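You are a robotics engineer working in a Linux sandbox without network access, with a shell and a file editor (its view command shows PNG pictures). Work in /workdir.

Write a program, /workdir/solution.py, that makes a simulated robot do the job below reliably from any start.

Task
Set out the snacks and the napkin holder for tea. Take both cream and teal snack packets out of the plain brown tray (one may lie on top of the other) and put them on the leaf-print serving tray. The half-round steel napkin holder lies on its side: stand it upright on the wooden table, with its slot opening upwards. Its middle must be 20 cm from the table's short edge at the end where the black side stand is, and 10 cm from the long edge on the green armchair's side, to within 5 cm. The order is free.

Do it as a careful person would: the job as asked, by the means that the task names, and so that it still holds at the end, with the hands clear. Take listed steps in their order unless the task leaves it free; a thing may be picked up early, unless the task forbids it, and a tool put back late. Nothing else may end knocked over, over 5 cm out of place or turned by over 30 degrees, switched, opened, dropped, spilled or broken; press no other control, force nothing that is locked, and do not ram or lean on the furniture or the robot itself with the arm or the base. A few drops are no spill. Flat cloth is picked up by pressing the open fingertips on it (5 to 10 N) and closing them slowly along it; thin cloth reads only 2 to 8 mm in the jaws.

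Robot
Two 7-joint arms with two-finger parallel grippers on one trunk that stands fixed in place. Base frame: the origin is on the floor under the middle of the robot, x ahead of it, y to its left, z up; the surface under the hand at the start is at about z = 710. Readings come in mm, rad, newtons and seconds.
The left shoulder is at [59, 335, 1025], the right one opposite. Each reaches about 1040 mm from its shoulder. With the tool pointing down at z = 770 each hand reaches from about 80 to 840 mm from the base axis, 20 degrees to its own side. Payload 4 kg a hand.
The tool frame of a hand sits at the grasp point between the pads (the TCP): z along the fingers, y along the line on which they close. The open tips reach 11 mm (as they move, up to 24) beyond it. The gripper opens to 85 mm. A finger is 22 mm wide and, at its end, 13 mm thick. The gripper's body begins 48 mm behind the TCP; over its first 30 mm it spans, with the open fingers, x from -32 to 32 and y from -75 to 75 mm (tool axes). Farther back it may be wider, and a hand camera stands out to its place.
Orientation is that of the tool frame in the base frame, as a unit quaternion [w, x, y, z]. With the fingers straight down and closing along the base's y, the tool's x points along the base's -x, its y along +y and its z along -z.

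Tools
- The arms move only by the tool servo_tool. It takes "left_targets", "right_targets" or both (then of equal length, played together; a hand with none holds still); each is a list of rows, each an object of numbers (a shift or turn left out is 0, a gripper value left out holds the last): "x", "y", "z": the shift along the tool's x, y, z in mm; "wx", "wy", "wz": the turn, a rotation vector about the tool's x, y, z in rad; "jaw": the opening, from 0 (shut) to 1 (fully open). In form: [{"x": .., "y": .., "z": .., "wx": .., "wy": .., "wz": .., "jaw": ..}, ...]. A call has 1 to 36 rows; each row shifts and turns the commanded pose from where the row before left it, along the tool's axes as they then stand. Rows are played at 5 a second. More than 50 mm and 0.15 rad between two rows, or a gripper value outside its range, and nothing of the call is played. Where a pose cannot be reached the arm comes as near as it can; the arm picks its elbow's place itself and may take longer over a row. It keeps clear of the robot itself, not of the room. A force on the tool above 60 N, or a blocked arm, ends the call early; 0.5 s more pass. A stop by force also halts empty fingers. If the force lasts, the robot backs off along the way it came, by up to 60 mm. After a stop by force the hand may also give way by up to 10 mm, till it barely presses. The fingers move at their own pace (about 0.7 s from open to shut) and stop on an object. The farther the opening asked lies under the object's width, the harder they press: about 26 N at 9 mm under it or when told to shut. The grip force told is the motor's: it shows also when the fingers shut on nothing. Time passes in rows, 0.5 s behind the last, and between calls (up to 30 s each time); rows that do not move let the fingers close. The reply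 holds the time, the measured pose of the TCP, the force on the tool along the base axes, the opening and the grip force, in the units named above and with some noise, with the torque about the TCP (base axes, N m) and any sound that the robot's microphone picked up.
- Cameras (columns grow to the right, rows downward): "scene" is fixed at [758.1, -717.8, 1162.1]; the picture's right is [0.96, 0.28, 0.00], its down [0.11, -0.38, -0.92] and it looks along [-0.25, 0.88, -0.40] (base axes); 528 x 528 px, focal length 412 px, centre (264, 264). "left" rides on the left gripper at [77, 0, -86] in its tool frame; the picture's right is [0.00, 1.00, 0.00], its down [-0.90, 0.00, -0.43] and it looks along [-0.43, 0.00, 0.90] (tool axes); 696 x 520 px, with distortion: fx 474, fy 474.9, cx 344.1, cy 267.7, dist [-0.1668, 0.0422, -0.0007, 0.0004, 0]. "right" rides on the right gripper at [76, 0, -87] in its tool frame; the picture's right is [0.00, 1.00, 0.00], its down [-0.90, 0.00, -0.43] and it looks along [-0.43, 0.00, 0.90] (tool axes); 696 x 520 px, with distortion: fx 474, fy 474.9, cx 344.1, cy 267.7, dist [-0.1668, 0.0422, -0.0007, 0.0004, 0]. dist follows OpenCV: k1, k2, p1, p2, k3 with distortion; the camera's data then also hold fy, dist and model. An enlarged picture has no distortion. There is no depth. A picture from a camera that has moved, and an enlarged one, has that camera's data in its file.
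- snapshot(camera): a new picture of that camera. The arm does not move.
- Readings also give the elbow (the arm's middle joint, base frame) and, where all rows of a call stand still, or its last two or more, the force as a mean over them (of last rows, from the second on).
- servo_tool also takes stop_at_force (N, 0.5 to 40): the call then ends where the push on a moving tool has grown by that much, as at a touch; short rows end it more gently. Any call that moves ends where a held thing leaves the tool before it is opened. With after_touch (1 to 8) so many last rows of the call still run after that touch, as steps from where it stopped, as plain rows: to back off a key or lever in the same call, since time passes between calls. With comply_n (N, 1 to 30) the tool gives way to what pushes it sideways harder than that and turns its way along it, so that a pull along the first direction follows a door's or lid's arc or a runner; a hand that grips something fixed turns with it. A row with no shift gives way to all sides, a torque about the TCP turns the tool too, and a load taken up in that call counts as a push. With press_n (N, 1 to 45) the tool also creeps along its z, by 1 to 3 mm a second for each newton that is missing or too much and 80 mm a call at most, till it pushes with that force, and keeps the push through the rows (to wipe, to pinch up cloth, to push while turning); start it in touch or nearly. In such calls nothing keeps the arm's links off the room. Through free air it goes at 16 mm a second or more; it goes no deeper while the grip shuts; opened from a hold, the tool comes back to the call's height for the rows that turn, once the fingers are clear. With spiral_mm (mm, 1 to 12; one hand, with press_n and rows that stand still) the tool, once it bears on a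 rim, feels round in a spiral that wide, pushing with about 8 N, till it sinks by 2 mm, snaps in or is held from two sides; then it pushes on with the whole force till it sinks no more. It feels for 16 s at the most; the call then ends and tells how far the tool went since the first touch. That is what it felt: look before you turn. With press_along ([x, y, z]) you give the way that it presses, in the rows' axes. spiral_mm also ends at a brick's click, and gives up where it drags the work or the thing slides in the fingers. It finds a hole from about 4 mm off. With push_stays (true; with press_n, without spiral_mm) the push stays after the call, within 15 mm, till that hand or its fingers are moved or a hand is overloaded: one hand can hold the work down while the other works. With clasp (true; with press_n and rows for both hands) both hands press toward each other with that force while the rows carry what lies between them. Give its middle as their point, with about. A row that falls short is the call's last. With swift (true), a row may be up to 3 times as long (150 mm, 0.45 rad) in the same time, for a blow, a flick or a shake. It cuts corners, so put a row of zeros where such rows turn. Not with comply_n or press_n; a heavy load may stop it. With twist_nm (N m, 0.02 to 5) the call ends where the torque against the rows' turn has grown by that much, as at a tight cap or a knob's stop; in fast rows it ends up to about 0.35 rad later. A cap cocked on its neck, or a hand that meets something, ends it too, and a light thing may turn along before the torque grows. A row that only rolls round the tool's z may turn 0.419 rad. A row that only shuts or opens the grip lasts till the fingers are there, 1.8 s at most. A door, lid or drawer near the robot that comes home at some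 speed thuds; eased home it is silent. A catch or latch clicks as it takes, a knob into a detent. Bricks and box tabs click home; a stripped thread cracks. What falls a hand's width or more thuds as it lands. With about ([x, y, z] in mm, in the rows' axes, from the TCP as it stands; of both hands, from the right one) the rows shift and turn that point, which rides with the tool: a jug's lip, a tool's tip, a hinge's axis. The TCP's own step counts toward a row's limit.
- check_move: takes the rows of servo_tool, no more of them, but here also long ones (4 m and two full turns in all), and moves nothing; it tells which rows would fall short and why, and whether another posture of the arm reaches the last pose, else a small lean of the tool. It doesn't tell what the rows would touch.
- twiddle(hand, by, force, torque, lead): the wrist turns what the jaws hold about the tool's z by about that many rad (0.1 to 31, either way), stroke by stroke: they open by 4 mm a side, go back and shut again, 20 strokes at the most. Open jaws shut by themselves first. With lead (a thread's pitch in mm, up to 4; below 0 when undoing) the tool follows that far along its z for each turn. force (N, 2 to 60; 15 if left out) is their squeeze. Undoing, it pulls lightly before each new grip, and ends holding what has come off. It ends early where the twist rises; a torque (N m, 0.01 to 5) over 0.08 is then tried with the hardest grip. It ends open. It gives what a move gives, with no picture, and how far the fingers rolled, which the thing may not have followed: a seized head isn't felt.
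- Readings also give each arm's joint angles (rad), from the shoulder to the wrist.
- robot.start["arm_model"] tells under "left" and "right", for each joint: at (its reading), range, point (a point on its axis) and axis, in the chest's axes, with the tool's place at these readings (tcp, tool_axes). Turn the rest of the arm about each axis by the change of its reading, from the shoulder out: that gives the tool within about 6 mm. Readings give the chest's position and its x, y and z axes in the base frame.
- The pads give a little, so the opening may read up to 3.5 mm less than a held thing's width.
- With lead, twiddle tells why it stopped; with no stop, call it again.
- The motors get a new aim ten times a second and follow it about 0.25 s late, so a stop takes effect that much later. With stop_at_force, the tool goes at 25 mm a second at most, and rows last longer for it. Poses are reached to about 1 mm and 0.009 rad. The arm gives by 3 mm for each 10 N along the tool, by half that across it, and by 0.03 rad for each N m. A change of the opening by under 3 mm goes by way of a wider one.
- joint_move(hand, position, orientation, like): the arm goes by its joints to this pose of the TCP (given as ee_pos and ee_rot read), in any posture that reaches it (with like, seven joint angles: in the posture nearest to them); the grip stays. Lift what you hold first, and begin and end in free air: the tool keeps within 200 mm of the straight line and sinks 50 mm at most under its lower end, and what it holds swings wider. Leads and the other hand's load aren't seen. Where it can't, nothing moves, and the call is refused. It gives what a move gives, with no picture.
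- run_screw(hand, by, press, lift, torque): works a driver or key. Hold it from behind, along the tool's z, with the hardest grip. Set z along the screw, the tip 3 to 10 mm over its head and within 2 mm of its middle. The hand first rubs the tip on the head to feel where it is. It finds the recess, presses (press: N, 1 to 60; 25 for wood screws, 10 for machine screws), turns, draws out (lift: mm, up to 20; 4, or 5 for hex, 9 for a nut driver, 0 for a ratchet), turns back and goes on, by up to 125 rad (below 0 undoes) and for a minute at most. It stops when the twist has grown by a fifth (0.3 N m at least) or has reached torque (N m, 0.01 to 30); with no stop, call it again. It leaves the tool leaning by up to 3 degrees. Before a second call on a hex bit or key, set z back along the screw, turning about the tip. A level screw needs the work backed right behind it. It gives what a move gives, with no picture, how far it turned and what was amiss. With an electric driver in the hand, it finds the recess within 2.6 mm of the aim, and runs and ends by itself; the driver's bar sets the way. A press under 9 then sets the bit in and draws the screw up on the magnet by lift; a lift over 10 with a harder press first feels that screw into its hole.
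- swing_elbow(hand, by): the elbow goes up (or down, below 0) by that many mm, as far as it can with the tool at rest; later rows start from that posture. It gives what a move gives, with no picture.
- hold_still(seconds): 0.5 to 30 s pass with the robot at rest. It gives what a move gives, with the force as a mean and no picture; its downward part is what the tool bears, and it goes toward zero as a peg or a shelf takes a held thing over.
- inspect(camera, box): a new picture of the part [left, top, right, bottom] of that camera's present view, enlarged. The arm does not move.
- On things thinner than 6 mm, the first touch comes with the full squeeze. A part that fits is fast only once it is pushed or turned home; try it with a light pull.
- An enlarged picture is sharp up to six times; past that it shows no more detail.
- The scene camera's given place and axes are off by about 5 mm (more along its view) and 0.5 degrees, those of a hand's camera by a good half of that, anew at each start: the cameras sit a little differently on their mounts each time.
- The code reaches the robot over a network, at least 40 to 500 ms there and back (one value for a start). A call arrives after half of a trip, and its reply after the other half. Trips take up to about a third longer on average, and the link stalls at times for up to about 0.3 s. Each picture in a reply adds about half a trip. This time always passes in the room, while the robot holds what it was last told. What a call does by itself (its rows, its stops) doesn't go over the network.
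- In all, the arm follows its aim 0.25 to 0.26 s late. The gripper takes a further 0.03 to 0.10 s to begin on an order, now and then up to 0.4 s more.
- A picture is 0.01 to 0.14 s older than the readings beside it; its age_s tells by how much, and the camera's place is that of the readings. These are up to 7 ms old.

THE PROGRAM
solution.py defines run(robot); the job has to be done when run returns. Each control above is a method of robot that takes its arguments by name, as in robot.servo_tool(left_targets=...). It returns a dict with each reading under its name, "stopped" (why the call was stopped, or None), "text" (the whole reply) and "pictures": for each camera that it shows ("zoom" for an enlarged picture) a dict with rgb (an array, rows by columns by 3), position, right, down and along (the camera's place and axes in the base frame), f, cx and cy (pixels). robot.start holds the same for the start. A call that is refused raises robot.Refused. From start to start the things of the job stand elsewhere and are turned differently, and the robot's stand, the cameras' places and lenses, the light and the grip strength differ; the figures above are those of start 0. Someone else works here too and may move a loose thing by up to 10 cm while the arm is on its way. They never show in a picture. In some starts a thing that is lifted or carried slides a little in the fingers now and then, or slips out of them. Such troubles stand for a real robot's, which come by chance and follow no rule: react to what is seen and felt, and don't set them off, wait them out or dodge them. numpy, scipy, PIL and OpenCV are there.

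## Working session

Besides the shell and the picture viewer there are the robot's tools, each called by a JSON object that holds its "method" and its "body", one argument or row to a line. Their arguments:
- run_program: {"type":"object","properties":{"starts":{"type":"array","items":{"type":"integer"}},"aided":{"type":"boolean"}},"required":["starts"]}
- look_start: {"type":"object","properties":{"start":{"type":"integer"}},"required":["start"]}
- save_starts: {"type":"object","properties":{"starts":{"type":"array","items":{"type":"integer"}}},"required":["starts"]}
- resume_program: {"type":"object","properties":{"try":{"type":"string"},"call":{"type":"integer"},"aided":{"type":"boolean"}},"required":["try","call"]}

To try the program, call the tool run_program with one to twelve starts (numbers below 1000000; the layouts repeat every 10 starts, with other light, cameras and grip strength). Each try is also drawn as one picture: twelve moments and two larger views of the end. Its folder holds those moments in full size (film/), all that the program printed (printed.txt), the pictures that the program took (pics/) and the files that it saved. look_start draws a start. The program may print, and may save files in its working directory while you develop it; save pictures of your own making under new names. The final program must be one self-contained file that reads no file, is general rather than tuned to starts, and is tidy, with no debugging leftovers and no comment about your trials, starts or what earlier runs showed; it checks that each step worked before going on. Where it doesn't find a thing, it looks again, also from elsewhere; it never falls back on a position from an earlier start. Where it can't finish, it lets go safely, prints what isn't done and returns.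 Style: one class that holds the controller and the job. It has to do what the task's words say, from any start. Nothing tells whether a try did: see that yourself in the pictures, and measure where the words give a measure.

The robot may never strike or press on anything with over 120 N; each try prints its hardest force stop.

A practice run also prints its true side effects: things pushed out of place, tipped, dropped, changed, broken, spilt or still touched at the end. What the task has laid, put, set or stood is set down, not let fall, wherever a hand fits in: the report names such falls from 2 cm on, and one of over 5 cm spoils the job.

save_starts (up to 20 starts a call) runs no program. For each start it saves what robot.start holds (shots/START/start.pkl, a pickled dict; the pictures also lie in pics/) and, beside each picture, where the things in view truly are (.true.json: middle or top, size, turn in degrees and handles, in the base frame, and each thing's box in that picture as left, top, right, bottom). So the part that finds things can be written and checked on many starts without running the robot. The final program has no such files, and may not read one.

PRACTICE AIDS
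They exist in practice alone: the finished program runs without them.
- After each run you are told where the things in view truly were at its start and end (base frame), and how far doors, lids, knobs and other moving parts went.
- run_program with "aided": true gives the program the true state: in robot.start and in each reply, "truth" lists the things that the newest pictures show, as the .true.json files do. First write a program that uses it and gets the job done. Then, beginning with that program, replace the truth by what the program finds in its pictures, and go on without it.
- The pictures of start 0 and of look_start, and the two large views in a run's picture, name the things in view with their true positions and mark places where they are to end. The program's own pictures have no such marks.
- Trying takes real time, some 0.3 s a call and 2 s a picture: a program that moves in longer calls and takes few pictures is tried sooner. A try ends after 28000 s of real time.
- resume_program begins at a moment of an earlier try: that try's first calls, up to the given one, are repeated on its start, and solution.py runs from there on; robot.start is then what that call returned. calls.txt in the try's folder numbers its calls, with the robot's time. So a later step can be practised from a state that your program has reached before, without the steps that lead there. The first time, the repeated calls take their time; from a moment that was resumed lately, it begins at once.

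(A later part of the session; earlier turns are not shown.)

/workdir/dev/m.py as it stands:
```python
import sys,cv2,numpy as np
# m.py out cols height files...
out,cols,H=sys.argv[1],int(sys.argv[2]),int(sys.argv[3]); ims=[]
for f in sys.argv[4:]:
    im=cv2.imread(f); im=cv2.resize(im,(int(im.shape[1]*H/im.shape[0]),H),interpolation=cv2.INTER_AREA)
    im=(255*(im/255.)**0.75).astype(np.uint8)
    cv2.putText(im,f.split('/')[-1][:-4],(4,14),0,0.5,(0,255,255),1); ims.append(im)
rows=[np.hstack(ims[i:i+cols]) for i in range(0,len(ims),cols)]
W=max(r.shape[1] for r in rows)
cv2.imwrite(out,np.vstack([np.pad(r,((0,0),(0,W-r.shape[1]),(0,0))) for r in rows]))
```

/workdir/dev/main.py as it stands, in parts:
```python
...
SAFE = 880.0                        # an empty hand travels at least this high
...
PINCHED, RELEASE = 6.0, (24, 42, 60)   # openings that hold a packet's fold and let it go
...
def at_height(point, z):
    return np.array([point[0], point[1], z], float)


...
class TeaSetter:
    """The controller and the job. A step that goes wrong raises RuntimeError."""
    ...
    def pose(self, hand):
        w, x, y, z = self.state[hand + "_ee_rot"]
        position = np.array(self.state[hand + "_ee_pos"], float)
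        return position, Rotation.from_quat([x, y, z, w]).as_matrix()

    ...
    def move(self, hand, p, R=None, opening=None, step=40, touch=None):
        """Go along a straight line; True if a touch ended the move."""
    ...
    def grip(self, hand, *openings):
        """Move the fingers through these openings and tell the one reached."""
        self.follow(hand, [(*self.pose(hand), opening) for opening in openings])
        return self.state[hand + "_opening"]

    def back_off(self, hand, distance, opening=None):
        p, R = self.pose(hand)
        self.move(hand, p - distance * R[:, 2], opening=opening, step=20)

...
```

{"method": "run_program", "body": {
  "starts": [3000,3001,3002,3003,3004,3005,3006,3007,3008,3009,3013,3015]
}}

```text
start 3000: the program ran to its end; ended at 234 s after 92 calls; force stops 0; side effects: none; picture: runs/027_start3000/film.png
truly, at the start (base frame, mm): snack packet middle [661.0, 178.0, 742.0], turned 89.0 degrees; serving tray top [436.0, -147.0, 713.0], turned -179.0 degrees; snack packet middle [661.0, 177.0, 723.0], turned 90.0 degrees; napkin holder middle [621.0, 304.0, 725.0], turned 39.0 degrees; brown tray middle [722.0, 230.0, 731.0], turned -90.0 degrees; leaf-print serving tray middle [436.0, -147.0, 718.0], turned -179.0 degrees; tea cup middle [776.0, 232.0, 743.0], turned 10.0 degrees; tea cup middle [824.0, 205.0, 743.0], turned 80.0 degrees; tea cup middle [820.0, 277.0, 743.0], turned -92.0 degrees; tea cup middle [866.0, 251.0, 743.0], turned 87.0 degrees
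truly, at the end (base frame, mm): snack packet middle [376.0, -149.0, 727.0]; serving tray top [436.0, -147.0, 713.0], turned -179.0 degrees; snack packet middle [510.0, -150.0, 726.0]; napkin holder middle [888.0, -151.0, 748.0], turned -167.0 degrees; brown tray middle [722.0, 230.0, 731.0], turned -90.0 degrees; tea cup middle [776.0, 232.0, 743.0], turned 10.0 degrees; tea cup middle [820.0, 277.0, 743.0], turned -92.0 degrees; tea cup middle [824.0, 205.0, 743.0], turned 80.0 degrees; tea cup middle [866.0, 251.0, 743.0], turned 87.0 degrees
Done: both packets are on the tray and the napkin holder stands at its place.

start 3001: the program ran to its end; ended at 214 s after 92 calls; force stops 0; side effects: none; picture: runs/027_start3001/film.png
truly, at the start (base frame, mm): snack packet middle [611.0, 178.0, 742.0], turned 89.0 degrees; serving tray top [326.0, -312.0, 713.0], turned -80.0 degrees; snack packet middle [611.0, 177.0, 723.0], turned 90.0 degrees; napkin holder middle [571.0, 304.0, 725.0], turned 39.0 degrees; leaf-print serving tray middle [326.0, -312.0, 718.0], turned -80.0 degrees; brown tray middle [672.0, 231.0, 731.0], turned -90.0 degrees; tea cup middle [726.0, 233.0, 743.0], turned 10.0 degrees; tea cup middle [774.0, 205.0, 743.0], turned 80.0 degrees; tea cup middle [770.0, 278.0, 743.0], turned -92.0 degrees; tea cup middle [815.0, 251.0, 743.0], turned 87.0 degrees; placemat middle [658.0, -525.0, 710.0]
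truly, at the end (base frame, mm): snack packet middle [339.0, -370.0, 726.0]; serving tray top [326.0, -312.0, 713.0], turned -80.0 degrees; snack packet middle [307.0, -242.0, 726.0]; napkin holder middle [835.0, -152.0, 748.0], turned -167.0 degrees; tea cup middle [726.0, 233.0, 743.0], turned 10.0 degrees; brown tray middle [672.0, 231.0, 731.0], turned -90.0 degrees; tea cup middle [770.0, 278.0, 743.0], turned -92.0 degrees; tea cup middle [774.0, 205.0, 743.0], turned 80.0 degrees; tea cup middle [815.0, 251.0, 743.0], turned 87.0 degrees
Done: both packets are on the tray and the napkin holder stands at its place.

start 3002: the program ran to its end; ended at 227 s after 92 calls; force stops 0; side effects: none; picture: runs/027_start3002/film.png
truly, at the start (base frame, mm): snack packet middle [611.0, 228.0, 742.0], turned 89.0 degrees; serving tray top [380.0, -209.0, 713.0], turned 82.0 degrees; snack packet middle [611.0, 227.0, 723.0], turned 90.0 degrees; napkin holder middle [571.0, 354.0, 725.0], turned 39.0 degrees; leaf-print serving tray middle [380.0, -209.0, 718.0], turned 82.0 degrees; brown tray middle [672.0, 280.0, 731.0], turned -90.0 degrees; tea cup middle [726.0, 282.0, 743.0], turned 10.0 degrees; tea cup middle [770.0, 327.0, 743.0], turned -92.0 degrees; tea cup middle [774.0, 255.0, 743.0], turned 80.0 degrees; tea cup middle [816.0, 301.0, 743.0], turned 87.0 degrees; placemat middle [657.0, -475.0, 710.0]
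truly, at the end (base frame, mm): snack packet middle [359.0, -262.0, 724.0]; serving tray top [380.0, -209.0, 713.0], turned 82.0 degrees; snack packet middle [385.0, -138.0, 726.0]; napkin holder middle [836.0, -104.0, 748.0], turned -163.0 degrees; tea cup middle [726.0, 282.0, 743.0], turned 10.0 degrees; brown tray middle [672.0, 280.0, 731.0], turned -90.0 degrees; tea cup middle [774.0, 255.0, 743.0], turned 80.0 degrees; tea cup middle [770.0, 327.0, 743.0], turned -92.0 degrees; tea cup middle [816.0, 301.0, 743.0], turned 87.0 degrees
Done: both packets are on the tray and the napkin holder stands at its place.

start 3003: the program ran to its end; ended at 208 s after 92 calls; force stops 0; side effects: none; picture: runs/027_start3003/film.png
truly, at the start (base frame, mm): snack packet middle [661.0, 178.0, 742.0], turned 89.0 degrees; serving tray top [544.0, -134.0, 713.0], turned -177.0 degrees; snack packet middle [661.0, 177.0, 723.0], turned 90.0 degrees; napkin holder middle [621.0, 304.0, 725.0], turned 39.0 degrees; leaf-print serving tray middle [544.0, -134.0, 718.0], turned -177.0 degrees; brown tray middle [722.0, 230.0, 731.0], turned -90.0 degrees; tea cup middle [776.0, 232.0, 743.0], turned 10.0 degrees
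truly, at the end (base frame, mm): snack packet middle [477.0, -133.0, 726.0]; serving tray top [544.0, -134.0, 713.0], turned -177.0 degrees; snack packet middle [617.0, -121.0, 726.0]; napkin holder middle [884.0, -150.0, 748.0], turned -167.0 degrees; brown tray middle [722.0, 230.0, 731.0], turned -90.0 degrees; tea cup middle [776.0, 232.0, 743.0], turned 10.0 degrees; tea cup middle [820.0, 277.0, 743.0], turned -92.0 degrees; tea cup middle [824.0, 205.0, 743.0], turned 80.0 degrees; leaf-print serving tray middle [544.0, -134.0, 718.0], turned -177.0 degrees; tea cup middle [866.0, 251.0, 743.0], turned 87.0 degrees
Done: both packets are on the tray and the napkin holder stands at its place.

start 3004: the program ran to its end; ended at 274 s after 107 calls; force stops 0; side effects: none; picture: runs/027_start3004/film.png
truly, at the start (base frame, mm): snack packet middle [661.0, 178.0, 742.0], turned 89.0 degrees; serving tray top [399.0, -288.0, 713.0], turned -75.0 degrees; snack packet middle [661.0, 177.0, 723.0], turned 90.0 degrees; napkin holder middle [621.0, 304.0, 725.0], turned 39.0 degrees; leaf-print serving tray middle [399.0, -288.0, 718.0], turned -75.0 degrees; brown tray middle [722.0, 230.0, 731.0], turned -90.0 degrees; tea cup middle [776.0, 232.0, 743.0], turned 10.0 degrees; tea cup middle [824.0, 205.0, 743.0], turned 80.0 degrees; tea cup middle [820.0, 277.0, 743.0], turned -92.0 degrees; tea cup middle [866.0, 251.0, 743.0], turned 87.0 degrees
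truly, at the end (base frame, mm): snack packet middle [422.0, -345.0, 727.0]; serving tray top [399.0, -288.0, 713.0], turned -75.0 degrees; snack packet middle [370.0, -231.0, 725.0]; napkin holder middle [889.0, -149.0, 748.0], turned -167.0 degrees; brown tray middle [722.0, 230.0, 731.0], turned -90.0 degrees; tea cup middle [776.0, 232.0, 743.0], turned 10.0 degrees; tea cup middle [820.0, 277.0, 743.0], turned -92.0 degrees; tea cup middle [824.0, 205.0, 743.0], turned 80.0 degrees; tea cup middle [866.0, 251.0, 743.0], turned 87.0 degrees
Trying again: the napkin holder is no longer where it was seen
Trying again: stopped in row 17 (left hand): the held thing left the tool
Done: both packets are on the tray and the napkin holder stands at its place.

start 3005: the program ran to its end; ended at 245 s after 92 calls; force stops 0; side effects: none; picture: runs/027_start3005/film.png
truly, at the start (base frame, mm): snack packet middle [611.0, 178.0, 742.0], turned 89.0 degrees; serving tray top [315.0, -451.0, 713.0], turned -90.0 degrees; snack packet middle [611.0, 177.0, 723.0], turned 90.0 degrees; napkin holder middle [571.0, 304.0, 725.0], turned 39.0 degrees; table top [701.0, -720.0, 710.0], turned -90.0 degrees; brown tray middle [672.0, 230.0, 731.0], turned -90.0 degrees; tea cup middle [726.0, 232.0, 743.0], turned 10.0 degrees; leaf-print serving tray middle [315.0, -451.0, 718.0], turned -90.0 degrees; tea cup middle [774.0, 205.0, 743.0], turned 80.0 degrees; tea cup middle [770.0, 277.0, 743.0], turned -92.0 degrees; tea cup middle [816.0, 251.0, 743.0], turned 87.0 degrees; placemat middle [657.0, -525.0, 710.0]
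truly, at the end (base frame, mm): snack packet middle [318.0, -516.0, 726.0]; serving tray top [315.0, -451.0, 713.0], turned -90.0 degrees; snack packet middle [313.0, -388.0, 726.0]; napkin holder middle [836.0, -151.0, 748.0], turned -167.0 degrees; tea cup middle [726.0, 232.0, 743.0], turned 10.0 degrees; brown tray middle [672.0, 230.0, 731.0], turned -90.0 degrees; tea cup middle [770.0, 277.0, 743.0], turned -92.0 degrees; tea cup middle [774.0, 205.0, 743.0], turned 80.0 degrees; tea cup middle [816.0, 251.0, 743.0], turned 87.0 degrees
Done: both packets are on the tray and the napkin holder stands at its place.

start 3006: the program ran to its end; ended at 266 s after 111 calls; force stops 0; side effects: none; picture: runs/027_start3006/film.png
truly, at the start (base frame, mm): snack packet middle [661.0, 228.0, 742.0], turned 89.0 degrees; serving tray top [366.0, -337.0, 713.0], turned -96.0 degrees; snack packet middle [661.0, 227.0, 723.0], turned 90.0 degrees; napkin holder middle [621.0, 354.0, 725.0], turned 39.0 degrees; leaf-print serving tray middle [366.0, -337.0, 718.0], turned -96.0 degrees; brown tray middle [722.0, 281.0, 731.0], turned -90.0 degrees; tea cup middle [776.0, 283.0, 743.0], turned 10.0 degrees; placemat middle [708.0, -475.0, 710.0]; tea cup middle [824.0, 255.0, 743.0], turned 80.0 degrees; tea cup middle [820.0, 328.0, 743.0], turned -92.0 degrees
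truly, at the end (base frame, mm): snack packet middle [347.0, -395.0, 725.0]; serving tray top [366.0, -337.0, 713.0], turned -96.0 degrees; snack packet middle [355.0, -261.0, 724.0]; napkin holder middle [881.0, -98.0, 748.0], turned -164.0 degrees; brown tray middle [722.0, 281.0, 731.0], turned -90.0 degrees; tea cup middle [776.0, 283.0, 743.0], turned 10.0 degrees; tea cup middle [824.0, 255.0, 743.0], turned 80.0 degrees; tea cup middle [820.0, 328.0, 743.0], turned -92.0 degrees
Trying again: stopped in row 6 (left hand): the held thing left the tool
Trying again: stopped in row 17 (left hand): the held thing left the tool
Done: both packets are on the tray and the napkin holder stands at its place.

start 3007: the program ran to its end; ended at 227 s after 92 calls; force stops 0; side effects: none; picture: runs/027_start3007/film.png
truly, at the start (base frame, mm): snack packet middle [661.0, 178.0, 742.0], turned 89.0 degrees; serving tray top [437.0, -159.0, 713.0], turned 89.0 degrees; snack packet middle [661.0, 177.0, 723.0], turned 90.0 degrees; napkin holder middle [621.0, 304.0, 725.0], turned 39.0 degrees; leaf-print serving tray middle [437.0, -159.0, 718.0], turned 89.0 degrees; brown tray middle [722.0, 230.0, 731.0], turned -90.0 degrees; tea cup middle [776.0, 232.0, 743.0], turned 10.0 degrees; tea cup middle [824.0, 205.0, 743.0], turned 80.0 degrees; tea cup middle [820.0, 277.0, 743.0], turned -92.0 degrees; tea cup middle [866.0, 251.0, 743.0], turned 87.0 degrees
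truly, at the end (base frame, mm): snack packet middle [454.0, -213.0, 724.0]; serving tray top [437.0, -159.0, 713.0], turned 89.0 degrees; snack packet middle [436.0, -78.0, 726.0]; napkin holder middle [882.0, -152.0, 748.0], turned -167.0 degrees; brown tray middle [722.0, 230.0, 731.0], turned -90.0 degrees; tea cup middle [776.0, 232.0, 743.0], turned 10.0 degrees; tea cup middle [820.0, 277.0, 743.0], turned -92.0 degrees; tea cup middle [824.0, 205.0, 743.0], turned 80.0 degrees; tea cup middle [866.0, 251.0, 743.0], turned 87.0 degrees
Done: both packets are on the tray and the napkin holder stands at its place.

start 3008: the program ran to its end; ended at 262 s after 106 calls; force stops 0; side effects: none; picture: runs/027_start3008/film.png
truly, at the start (base frame, mm): snack packet middle [611.0, 228.0, 742.0], turned 89.0 degrees; serving tray top [390.0, -161.0, 713.0], turned 88.0 degrees; snack packet middle [611.0, 227.0, 723.0], turned 90.0 degrees; napkin holder middle [571.0, 354.0, 725.0], turned 39.0 degrees; brown tray middle [672.0, 280.0, 731.0], turned -90.0 degrees; tea cup middle [726.0, 282.0, 743.0], turned 10.0 degrees; leaf-print serving tray middle [390.0, -161.0, 718.0], turned 88.0 degrees; tea cup middle [770.0, 327.0, 743.0], turned -92.0 degrees; tea cup middle [774.0, 255.0, 743.0], turned 80.0 degrees; tea cup middle [816.0, 301.0, 743.0], turned 87.0 degrees
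truly, at the end (base frame, mm): snack packet middle [395.0, -224.0, 727.0]; serving tray top [390.0, -161.0, 713.0], turned 88.0 degrees; snack packet middle [393.0, -93.0, 726.0]; napkin holder middle [830.0, -111.0, 748.0], turned -164.0 degrees; tea cup middle [726.0, 282.0, 743.0], turned 10.0 degrees; brown tray middle [672.0, 280.0, 731.0], turned -90.0 degrees; tea cup middle [774.0, 255.0, 743.0], turned 80.0 degrees; tea cup middle [770.0, 327.0, 743.0], turned -92.0 degrees; tea cup middle [816.0, 301.0, 743.0], turned 87.0 degrees
Trying again: the napkin holder is no longer where it was seen
Done: both packets are on the tray and the napkin holder stands at its place.

start 3009: the program ran to its end; ended at 240 s after 92 calls; force stops 0; side effects: none; picture: runs/027_start3009/film.png
truly, at the start (base frame, mm): snack packet middle [611.0, 228.0, 742.0], turned 89.0 degrees; serving tray top [342.0, -347.0, 713.0], turned -78.0 degrees; snack packet middle [611.0, 227.0, 723.0], turned 90.0 degrees; napkin holder middle [571.0, 354.0, 725.0], turned 39.0 degrees; brown tray middle [672.0, 280.0, 731.0], turned -90.0 degrees; tea cup middle [726.0, 282.0, 743.0], turned 10.0 degrees; leaf-print serving tray middle [342.0, -347.0, 718.0], turned -78.0 degrees; tea cup middle [774.0, 255.0, 743.0], turned 80.0 degrees; tea cup middle [770.0, 327.0, 743.0], turned -92.0 degrees
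truly, at the end (base frame, mm): snack packet middle [355.0, -400.0, 725.0]; serving tray top [342.0, -347.0, 713.0], turned -78.0 degrees; snack packet middle [328.0, -270.0, 724.0]; napkin holder middle [837.0, -96.0, 748.0], turned -163.0 degrees; tea cup middle [726.0, 282.0, 743.0], turned 10.0 degrees; brown tray middle [672.0, 280.0, 731.0], turned -90.0 degrees; tea cup middle [774.0, 255.0, 743.0], turned 80.0 degrees; tea cup middle [770.0, 327.0, 743.0], turned -92.0 degrees; tea cup middle [816.0, 301.0, 743.0], turned 87.0 degrees
Done: both packets are on the tray and the napkin holder stands at its place.

start 3013: the program ran to its end; ended at 212 s after 92 calls; force stops 0; side effects: none; picture: runs/027_start3013/film.png
truly, at the start (base frame, mm): snack packet middle [661.0, 178.0, 742.0], turned 89.0 degrees; serving tray top [544.0, -134.0, 713.0], turned -177.0 degrees; snack packet middle [661.0, 177.0, 723.0], turned 90.0 degrees; napkin holder middle [621.0, 304.0, 725.0], turned 39.0 degrees; leaf-print serving tray middle [544.0, -134.0, 718.0], turned -177.0 degrees; brown tray middle [722.0, 230.0, 731.0], turned -90.0 degrees; tea cup middle [776.0, 232.0, 743.0], turned 10.0 degrees; tea cup middle [820.0, 277.0, 743.0], turned -92.0 degrees; tea cup middle [824.0, 205.0, 743.0], turned 80.0 degrees
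truly, at the end (base frame, mm): snack packet middle [493.0, -138.0, 727.0]; serving tray top [544.0, -134.0, 713.0], turned -177.0 degrees; snack packet middle [617.0, -128.0, 725.0]; napkin holder middle [887.0, -154.0, 748.0], turned -168.0 degrees; brown tray middle [722.0, 230.0, 731.0], turned -90.0 degrees; tea cup middle [776.0, 232.0, 743.0], turned 10.0 degrees; tea cup middle [820.0, 277.0, 743.0], turned -92.0 degrees; tea cup middle [824.0, 205.0, 743.0], turned 80.0 degrees; leaf-print serving tray middle [544.0, -134.0, 718.0], turned -177.0 degrees; tea cup middle [866.0, 251.0, 743.0], turned 87.0 degrees
Done: both packets are on the tray and the napkin holder stands at its place.

start 3015: the program ran to its end; ended at 214 s after 92 calls; force stops 0; side effects: snack packet was dropped, not set down; snack packet was let fall 7 cm into its place; picture: runs/027_start3015/film.png
truly, at the start (base frame, mm): snack packet middle [611.0, 178.0, 742.0], turned 89.0 degrees; serving tray top [315.0, -451.0, 713.0], turned -90.0 degrees; snack packet middle [611.0, 177.0, 723.0], turned 90.0 degrees; napkin holder middle [571.0, 304.0, 725.0], turned 39.0 degrees; brown tray middle [672.0, 231.0, 731.0], turned -90.0 degrees; tea cup middle [726.0, 233.0, 743.0], turned 10.0 degrees; placemat middle [658.0, -525.0, 710.0]; tea cup middle [774.0, 205.0, 743.0], turned 80.0 degrees; tea cup middle [770.0, 278.0, 743.0], turned -92.0 degrees; leaf-print serving tray middle [315.0, -451.0, 718.0], turned -90.0 degrees; tea cup middle [815.0, 251.0, 743.0], turned 87.0 degrees
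truly, at the end (base frame, mm): snack packet middle [291.0, -492.0, 726.0]; serving tray top [315.0, -451.0, 713.0], turned -90.0 degrees; snack packet middle [313.0, -365.0, 724.0]; napkin holder middle [839.0, -149.0, 748.0], turned -167.0 degrees; tea cup middle [726.0, 233.0, 743.0], turned 10.0 degrees; brown tray middle [672.0, 231.0, 731.0], turned -90.0 degrees; tea cup middle [770.0, 278.0, 743.0], turned -92.0 degrees; tea cup middle [774.0, 205.0, 743.0], turned 80.0 degrees; tea cup middle [815.0, 251.0, 743.0], turned 87.0 degrees
Done: both packets are on the tray and the napkin holder stands at its place.
```

```bash
cd /workdir/dev; sed 's/ el \[[^]]*\]//' ../runs/027_start3015/log.txt | head -62 | cut -c1-170; ls ../runs/027_start3015 ../runs/027_start3015/film
```

```text
   8.3 l travel<park<make_room<look [ 588.  255. 1090.] F [0.8, 0.3, -0.5] M0.04 o 85.1 g 0.2 
  16.4 r travel<look<search_corner<survey [ 767. -111. 1090.] F [0.4, -0.8, 0.1] M0.00 o 85.1 g 0.1 
  16.4    find 1 corner [1.51, 1.64, 1.19] [([935.0, 51.0, 710.0], 0.0)]
  21.8 r travel<look<search_tray<survey [ 388. -304. 1089.] F [-0.4, -0.5, -0.8] M0.03 o 85.1 g 0.1 
  21.8    find 2 tray [0.97, 1.07] [([319.0, -448.0, 725.0], 89.0)]
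  25.0 r travel<look<search_tray<packet_step [ 332. -453. 1089.] F [-0.2, -0.5, 1.2] M0.03 o 85.1 g 0.1 
  25.0    find 3 tray [1.05, 1.23] [([318.0, -452.0, 725.0], 90.0)]
  25.0    find 3 packet [0.17] []
  25.0    find 4 packet [0.96, 1.13, 0.17] [([613.0, 176.0, 735.0], -1.0)]
  31.2 r travel<park<serve<packet_step [ 520. -580. 1030.] F [0.8, 0.8, -0.4] M0.03 o 85.1 g 0.0 
  36.5 l travel<aim_at_packet<serve<packet_step [614. 230. 919.] F [-0.3, 0.1, -0.1] M0.04 o 85.1 g 0.1 
  36.5    find 5 packet [1.02, 1.05, 0.22] [([618.0, 178.0, 735.0], -1.0)]
  38.5 l move<aim_at_packet<serve [618. 231. 821.] F [0.1, -0.3, -0.5] M0.04 o 85.1 g 0.1 
  38.5    find 6 packet [1.01, 0.91, 0.24] [([602.0, 178.0, 735.0], -1.0)]
  40.6 l move<pinch<serve [620. 183. 795.] F [0.0, -0.1, 0.2] M0.03 o 85.1 g 0.1 
  44.6 l move<pinch<serve [618. 181. 751.] F [0.6, 0.1, 0.9] M0.04 o 85.1 g 0.2 17 (left hand): the force on the tool changed by as muc
  46.4 l pinch<serve<packet_step<persist [618. 180. 749.] F [1.0, 1.5, 2.6] M0.04 o 85.1 g 0.6 
  50.0 l pinch<serve<packet_step [618. 184. 761.] F [-0.9, 0.3, 1.3] M0.05 o 8.2 g 8.1 
  51.4 l move<pinch<serve [618. 185. 792.] F [-0.9, 0.0, -0.3] M0.01 o 6.9 g 6.6 
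  53.0    weight -0.41 0.0
  53.0 l still [0.0, -0.4, -0.4] [618. 185. 792.] F [0.0, -0.4, -0.4] M0.01 o 6.9 g 5.7 
  54.2 l move<serve<packet_step [618. 184. 811.] F [0.0, 0.2, -0.8] M0.05 o 6.9 g 6.0 
  56.4 l move<serve<packet_step [615. -21. 813.] F [1.0, -0.1, 0.0] M0.05 o 6.9 g 5.8 
  56.4    find 7 tray [1.12, 1.24] [([322.0, -452.0, 725.0], 88.0)]
  61.6 l move<serve<packet_step [ 320. -498.  794.] F [-0.4, -0.2, -0.7] M0.04 o 6.9 g 5.6 
  61.6    find 8 tray [1.07, 1.16] [([320.0, -452.0, 725.0], 89.0)]
  65.8 l move<set_down<serve [ 320. -498.  750.] F [0.4, -0.6, 2.0] M0.03 o 6.9 g 5.3 
  67.6 l grip<set_down<serve [ 319. -498.  749.] F [0.4, -0.3, 0.5] M0.04 o 60.0 g 0.1 
  69.2 l move<back_off<set_down [ 320. -454.  802.] F [0.2, 0.9, -0.1] M0.03 o 60.0 g 0.1 
  70.5 l move<travel<park [ 320. -454.  882.] F [0.6, 0.2, -0.3] M0.03 o 60.0 g 0.0 
  73.9 l travel<park<make_room<look [ 588.  255. 1089.] F [-0.5, -0.3, 0.6] M0.03 o 60.0 g 0.0 
  75.1 l grip<travel<park [ 588.  254. 1089.] F [-0.5, 0.4, 0.7] M0.04 o 84.9 g 0.0 
  79.0 r travel<look<search_tray<packet_step [ 330. -457. 1089.] F [-0.4, 0.9, 0.3] M0.03 o 85.1 g 0.0 
  79.0    find 9 tray [1.01, 1.16] [([318.0, -451.0, 725.0], 90.0)]
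  79.0    find 9 packet [0.8, 0.83, 0.17] [([302.0, -493.0, 735.0], 348.0)]
  79.0    find 10 packet [0.96, 1.18, 0.11] [([613.0, 178.0, 735.0], 0.0)]
  86.1 r travel<park<serve<packet_step [ 520. -580. 1030.] F [0.6, -0.1, 0.3] M0.03 o 85.1 g 0.0 
  91.4 l travel<aim_at_packet<serve<packet_step [613. 232. 918.] F [1.4, -0.2, -0.5] M0.04 o 84.9 g 0.1 
  91.4    find 11 packet [1.16, 1.19, 0.13] [([614.0, 177.0, 735.0], 0.0)]
  93.4 l move<aim_at_packet<serve [612. 233. 824.] F [-0.4, 0.1, -0.3] M0.02 o 84.9 g 0.0 
  93.4    find 12 packet [1.1, 1.2, 0.13] [([614.0, 178.0, 735.0], 0.0)]
  95.4 l move<pinch<serve [615. 178. 794.] F [0.3, 0.4, -0.1] M0.03 o 84.9 g 0.1 
 100.5 l move<pinch<serve [616. 178. 735.] F [-0.9, -0.6, 1.2] M0.02 o 84.9 g 0.3 22 (left hand): the force on the tool changed by as muc
 102.3 l pinch<serve<packet_step<persist [616. 178. 733.] F [-0.8, 1.0, 0.8] M0.02 o 85.2 g 0.2 
 106.4 l pinch<serve<packet_step [616. 180. 746.] F [-0.2, -0.1, 2.8] M0.03 o 7.4 g 7.0 
 107.8 l move<pinch<serve [615. 179. 777.] F [-0.3, -0.9, -1.0] M0.03 o 7.4 g 5.8 
 109.4    weight -0.34 0.02
 109.4 l still [0.0, 0.9, -1.2] [615. 179. 777.] F [0.0, 0.9, -1.2] M0.02 o 7.4 g 6.0 
 110.8 l move<serve<packet_step [615. 179. 813.] F [-0.3, 0.4, -0.6] M0.00 o 7.4 g 6.0 
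 113.0 l move<serve<packet_step [615. -20. 810.] F [0.6, -0.2, -0.1] M0.01 o 7.4 g 6.5 
 113.0    find 13 tray [1.1, 1.18] [([322.0, -452.0, 725.0], 88.0)]
 117.5 l move<serve<packet_step [ 315. -360.  794.] F [0.0, -0.4, -0.7] M0.01 o 7.4 g 6.5 
 117.5    find 14 tray [1.0, 1.08] [([322.0, -452.0, 725.0], 88.0)]
 121.7 l move<set_down<serve [ 320. -363.  748.] F [0.9, 0.3, 0.6] M0.04 o 7.4 g 5.8 
 123.5 l grip<set_down<serve [ 320. -363.  748.] F [-0.8, 0.0, -0.5] M0.03 o 60.1 g 0.1 
 125.2 l move<back_off<set_down [ 321. -352.  817.] F [0.3, 0.6, 0.3] M0.05 o 60.1 g 0.0 
 126.4 l move<travel<park [ 320. -351.  880.] F [-0.4, -0.3, -0.5] M0.03 o 60.1 g 0.2 
 130.0 l travel<park<make_room<look [ 588.  255. 1089.] F [0.7, -0.1, 0.1] M0.03 o 60.1 g 0.1 
 131.0 l grip<travel<park [ 588.  255. 1090.] F [0.5, 0.7, 0.2] M0.02 o 85.4 g 0.1 
 134.9 r travel<look<search_tray<packet_step [ 331. -456. 1089.] F [0.1, 0.3, -0.3] M0.05 o 85.1 g 0.0 
 134.9    find 15 tray [0.95, 1.08] [([319.0, -452.0, 725.0], 90.0)]
 134.9    find 15 packet [0.89, 0.89, 0.83, 0.83] [([314.0, -366.0, 735.0], 351.0), ([300.0, -492.0, 735.0], 348.0)]
../runs/027_start3015:
calls.txt
film
film.png
log.txt
pics
printed.txt
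solution.py
x01.pkl
x01.png
x02.pkl
x02.png
x03.pkl
x03.png
x04.pkl
x04.png
x05.pkl
x05.png
x06.pkl
x06.png
x07.pkl
x07.png
x08.pkl
x08.png
x09.pkl
x09.png
x10.pkl
x10.png
x11.pkl
x11.png
x12.pkl
x12.png
x13.pkl
x13.png
x14.pkl
x14.png
x15.pkl
x15.png
x16.pkl
x16.png
x17.pkl
x17.png
x18.pkl
x18.png
x19.pkl
x19.png
x20.pkl
x20.png
x21.pkl
x21.png
x22.pkl
x22.png
x23.pkl
x23.png
x24.pkl
x24.png

../runs/027_start3015/film:
00_0s.png
01_16s.png
02_37s.png
03_50s.png
04_68s.png
05_79s.png
06_101s.png
07_113s.png
08_137s.png
09_160s.png
10_195s.png
11_214s.png
```

View /workdir/runs/027_start3015/film.png

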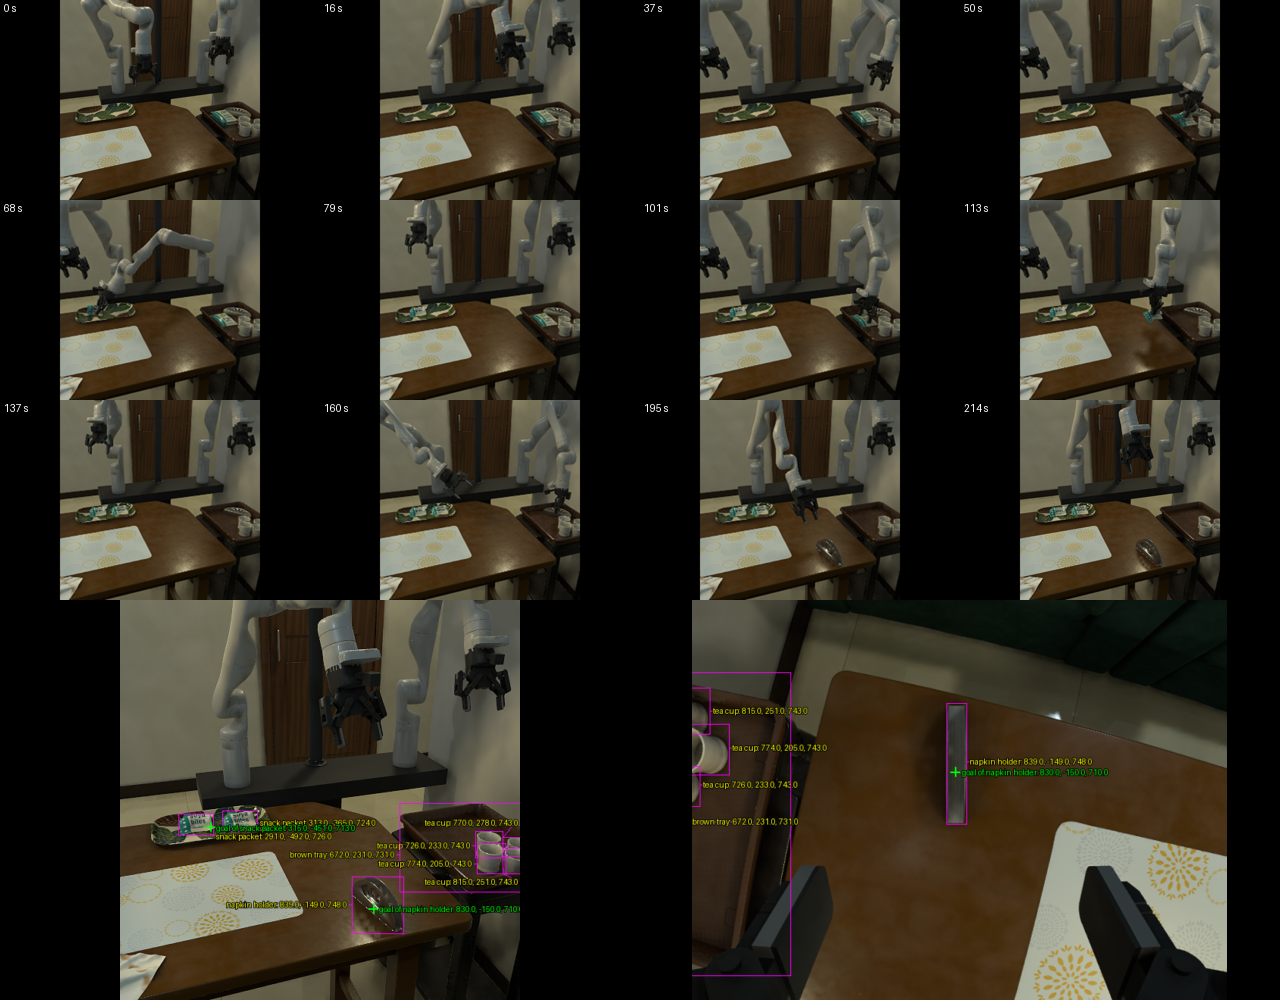

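```bash
cd /workdir/dev; cut -c1-150 ../runs/027_start3015/calls.txt | sed -n 1,62p; python3 m.py v.png 3 420 ../runs/027_start3015/x08.png ../runs/027_start3015/film/04_68s.png ../runs/027_start3015/x09.png ../runs/027_start3015/x14.png ../runs/027_start3015/x15.png ../runs/027_start3015/x06.png
```

```text
1 8.3 s joint_move
2 16.4 s joint_move
3 16.5 s snapshot
4 21.8 s joint_move
5 21.9 s snapshot
6 25.0 s joint_move
7 25.1 s snapshot
8 26.4 s snapshot
9 31.2 s joint_move
10 36.5 s joint_move
11 36.6 s snapshot
12 38.5 s servo_tool
13 38.7 s snapshot
14 40.6 s servo_tool
15 44.6 s servo_tool
16 46.4 s servo_tool
17 50.0 s servo_tool
18 51.4 s servo_tool
19 53.0 s hold_still
20 54.2 s servo_tool
21 56.4 s servo_tool
22 56.5 s snapshot
23 61.6 s servo_tool
24 61.7 s snapshot
25 65.8 s servo_tool
26 67.6 s servo_tool
27 69.2 s servo_tool
28 70.5 s servo_tool
29 73.9 s joint_move
30 75.1 s servo_tool
31 79.0 s joint_move
32 79.1 s snapshot
33 81.2 s snapshot
34 86.1 s joint_move
35 91.4 s joint_move
36 91.5 s snapshot
37 93.4 s servo_tool
38 93.5 s snapshot
39 95.4 s servo_tool
40 100.5 s servo_tool
41 102.3 s servo_tool
42 106.4 s servo_tool
43 107.8 s servo_tool
44 109.4 s hold_still
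45 110.8 s servo_tool
46 113.0 s servo_tool
47 113.1 s snapshot
48 117.5 s servo_tool
49 117.6 s snapshot
50 121.7 s servo_tool
51 123.5 s servo_tool
52 125.2 s servo_tool
53 126.4 s servo_tool
54 130.0 s joint_move
55 131.0 s servo_tool
56 134.9 s joint_move
57 135.0 s snapshot
58 136.7 s snapshot
59 137.2 s snapshot
60 143.0 s joint_move
61 151.0 s joint_move
62 151.1 s snapshot
```

View /workdir/dev/v.png

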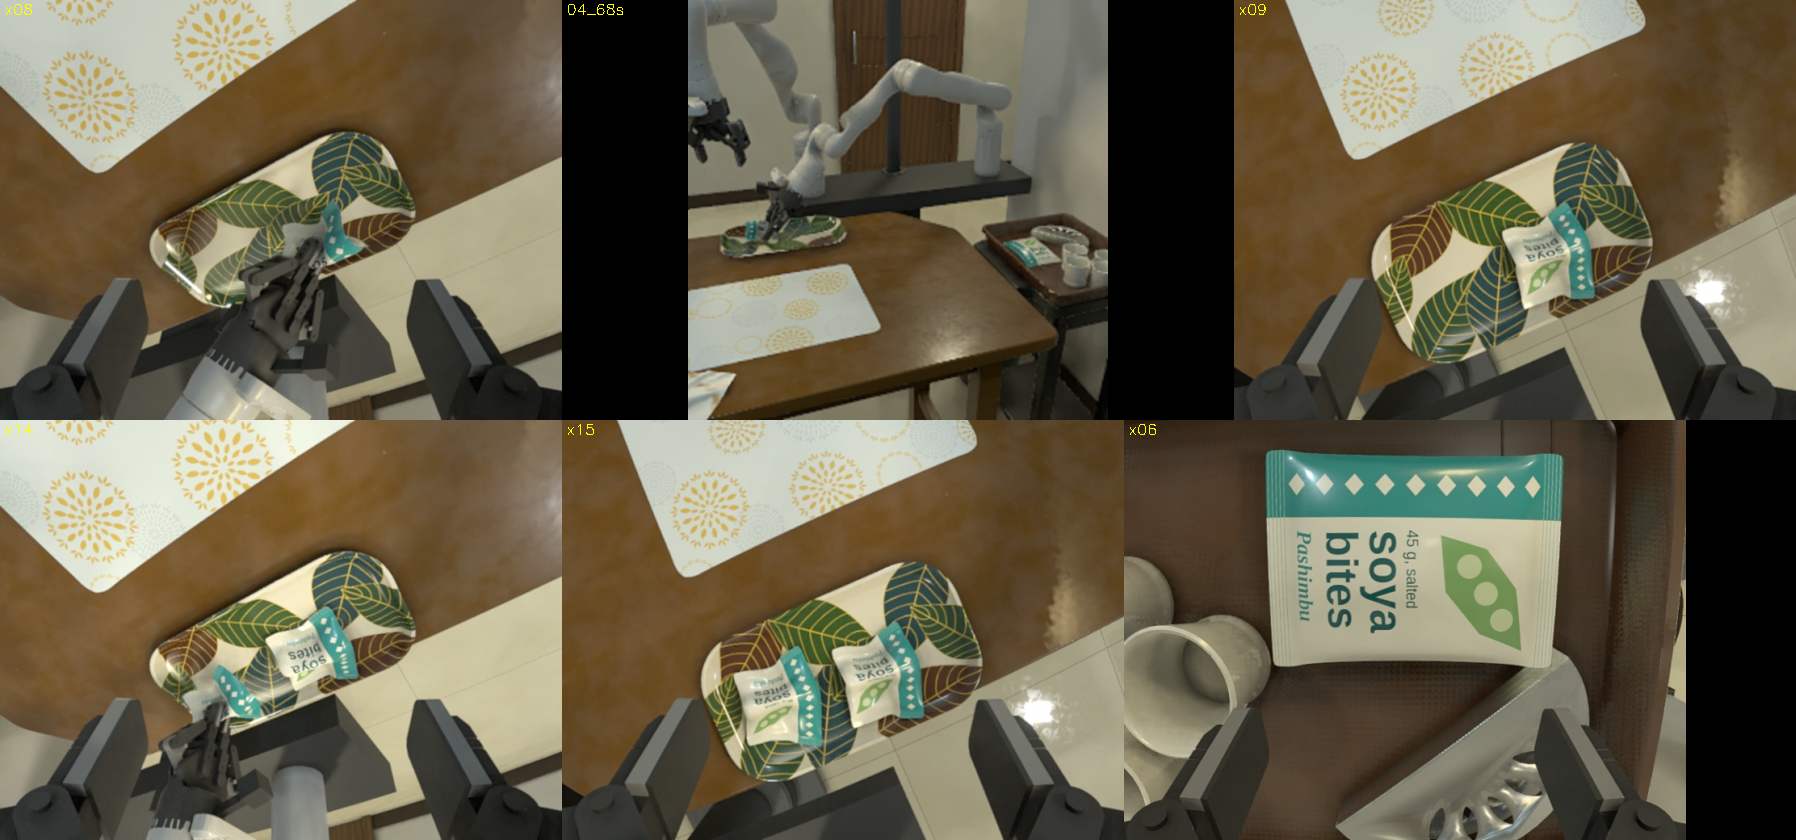

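```bash
cd /workdir/dev; cat > rel.py <<'EOF'

def run(robot):
    s = TeaSetter(robot); n = [0]
    def shot(tag):
        r = robot.snapshot(camera='right'); n[0] += 1
        print(tag, s.pose('left')[0].round(), s.state['left_opening'], [t['centre'] for t in r['truth'] if t['name'][:4] == 'snac'])
        cv2.imwrite(f'y{n[0]:02d}.png', r['pictures']['right']['rgb'][..., ::-1])
        r = robot.snapshot(camera='left'); cv2.imwrite(f'z{n[0]:02d}.png', r['pictures']['left']['rgb'][..., ::-1])
    shot('down')
    s.grip('left', *RELEASE); shot('open')
    s.back_off('left', 70); shot('back')
    s.move('left', at_height(s.pose('left')[0], SAFE)); shot('up')
EOF
cat main.py rel.py > ../solution.py
```

```text
(no output)
```

{"method": "resume_program", "body": {
  "try": "027_start3015",
  "call": 25,
  "aided": true
}}

```text
start 3015: the program ran to its end; ended at 72 s after 11 calls; force stops 0; side effects: none; picture: runs/028_start3015/film.png
truly, at the start (base frame, mm): snack packet middle [611.0, 178.0, 742.0], turned 89.0 degrees; serving tray top [315.0, -451.0, 713.0], turned -90.0 degrees; snack packet middle [611.0, 177.0, 723.0], turned 90.0 degrees; napkin holder middle [571.0, 304.0, 725.0], turned 39.0 degrees; brown tray middle [672.0, 231.0, 731.0], turned -90.0 degrees; tea cup middle [726.0, 233.0, 743.0], turned 10.0 degrees; placemat middle [658.0, -525.0, 710.0]; tea cup middle [774.0, 205.0, 743.0], turned 80.0 degrees; tea cup middle [770.0, 278.0, 743.0], turned -92.0 degrees; leaf-print serving tray middle [315.0, -451.0, 718.0], turned -90.0 degrees; tea cup middle [815.0, 251.0, 743.0], turned 87.0 degrees
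truly, at the end (base frame, mm): snack packet middle [306.0, -517.0, 725.0]; serving tray top [315.0, -451.0, 713.0], turned -90.0 degrees; snack packet middle [612.0, 177.0, 722.0]; napkin holder middle [571.0, 304.0, 725.0], turned 39.0 degrees; leaf-print serving tray middle [315.0, -451.0, 718.0], turned -90.0 degrees; placemat middle [658.0, -525.0, 710.0]
down [ 320. -498.  752.] 4.5 [[317.0, -514.0, 731.0], [612.0, 177.0, 722.0]]
open [ 319. -498.  750.] 59.8 [[308.0, -517.0, 726.0], [612.0, 177.0, 722.0]]
back [ 320. -454.  805.] 59.8 [[306.0, -517.0, 725.0], [612.0, 177.0, 722.0]]
up [ 320. -454.  880.] 59.8 [[306.0, -517.0, 725.0], [612.0, 177.0, 722.0]]
```

{"method": "resume_program", "body": {
  "try": "027_start3015",
  "call": 50,
  "aided": true
}}

```text
start 3015: the program ran to its end; ended at 127 s after 11 calls; force stops 0; side effects: none; picture: runs/029_start3015/film.png
truly, at the start (base frame, mm): snack packet middle [611.0, 178.0, 742.0], turned 89.0 degrees; serving tray top [315.0, -451.0, 713.0], turned -90.0 degrees; snack packet middle [611.0, 177.0, 723.0], turned 90.0 degrees; napkin holder middle [571.0, 304.0, 725.0], turned 39.0 degrees; brown tray middle [672.0, 231.0, 731.0], turned -90.0 degrees; tea cup middle [726.0, 233.0, 743.0], turned 10.0 degrees; placemat middle [658.0, -525.0, 710.0]; tea cup middle [774.0, 205.0, 743.0], turned 80.0 degrees; tea cup middle [770.0, 278.0, 743.0], turned -92.0 degrees; leaf-print serving tray middle [315.0, -451.0, 718.0], turned -90.0 degrees; tea cup middle [815.0, 251.0, 743.0], turned 87.0 degrees
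truly, at the end (base frame, mm): snack packet middle [306.0, -517.0, 725.0]; serving tray top [315.0, -451.0, 713.0], turned -90.0 degrees; snack packet middle [317.0, -367.0, 726.0]; napkin holder middle [571.0, 304.0, 725.0], turned 39.0 degrees; leaf-print serving tray middle [315.0, -451.0, 718.0], turned -90.0 degrees; placemat middle [658.0, -525.0, 710.0]
down [ 320. -363.  748.] 4.5 [[306.0, -517.0, 725.0], [319.0, -367.0, 728.0]]
open [ 320. -362.  747.] 60.0 [[306.0, -517.0, 725.0], [315.0, -366.0, 727.0]]
back [ 320. -352.  816.] 60.0 [[306.0, -517.0, 725.0], [317.0, -367.0, 726.0]]
up [ 320. -351.  880.] 60.0 [[306.0, -517.0, 725.0], [317.0, -367.0, 726.0]]
```

```bash
cd /workdir/dev; ls ../runs/028_start3015 ../runs/029_start3015; python3 m.py v.png 4 360 ../runs/028_start3015/z0[1-3].png ../runs/028_start3015/y02.png ../runs/029_start3015/z0[1-3].png ../runs/029_start3015/y02.png; grep -n "RELEASE\|60)" main_v1.py main_v2.py | head
```

```text
../runs/028_start3015:
calls.txt
film
film.png
pics
printed.txt
solution.py
y01.png
y02.png
y03.png
y04.png
z01.png
z02.png
z03.png
z04.png

../runs/029_start3015:
calls.txt
film
film.png
pics
printed.txt
solution.py
y01.png
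y02.png
y03.png
y04.png
z01.png
z02.png
z03.png
z04.png
main_v1.py:22:PINCHED, RELEASE = 6.0, (24, 42, 60)   # openings that hold a packet's fold and let it go
main_v1.py:59:def wrap(angle, period=360):
main_v1.py:502:        if self.grip(hand, 76, 68, 60) < HOLDER_HEIGHT - 8:
main_v1.py:685:            self.set_down(hand, p + 4 * UP, R, RELEASE)
main_v1.py:712:        self.set_down(hand, p, R, RELEASE)
main_v2.py:23:PINCHED, RELEASE = 6.0, (24, 42, 60)   # openings that hold a packet's fold and let it go
main_v2.py:75:def wrap(angle, period=360):
main_v2.py:561:        if self.grip(hand, 76, 68, 60) < HOLDER_HEIGHT - 8:
main_v2.py:754:            self.set_down(hand, p + 4 * UP, R, RELEASE)
main_v2.py:781:        self.set_down(hand, p, R, RELEASE)
```

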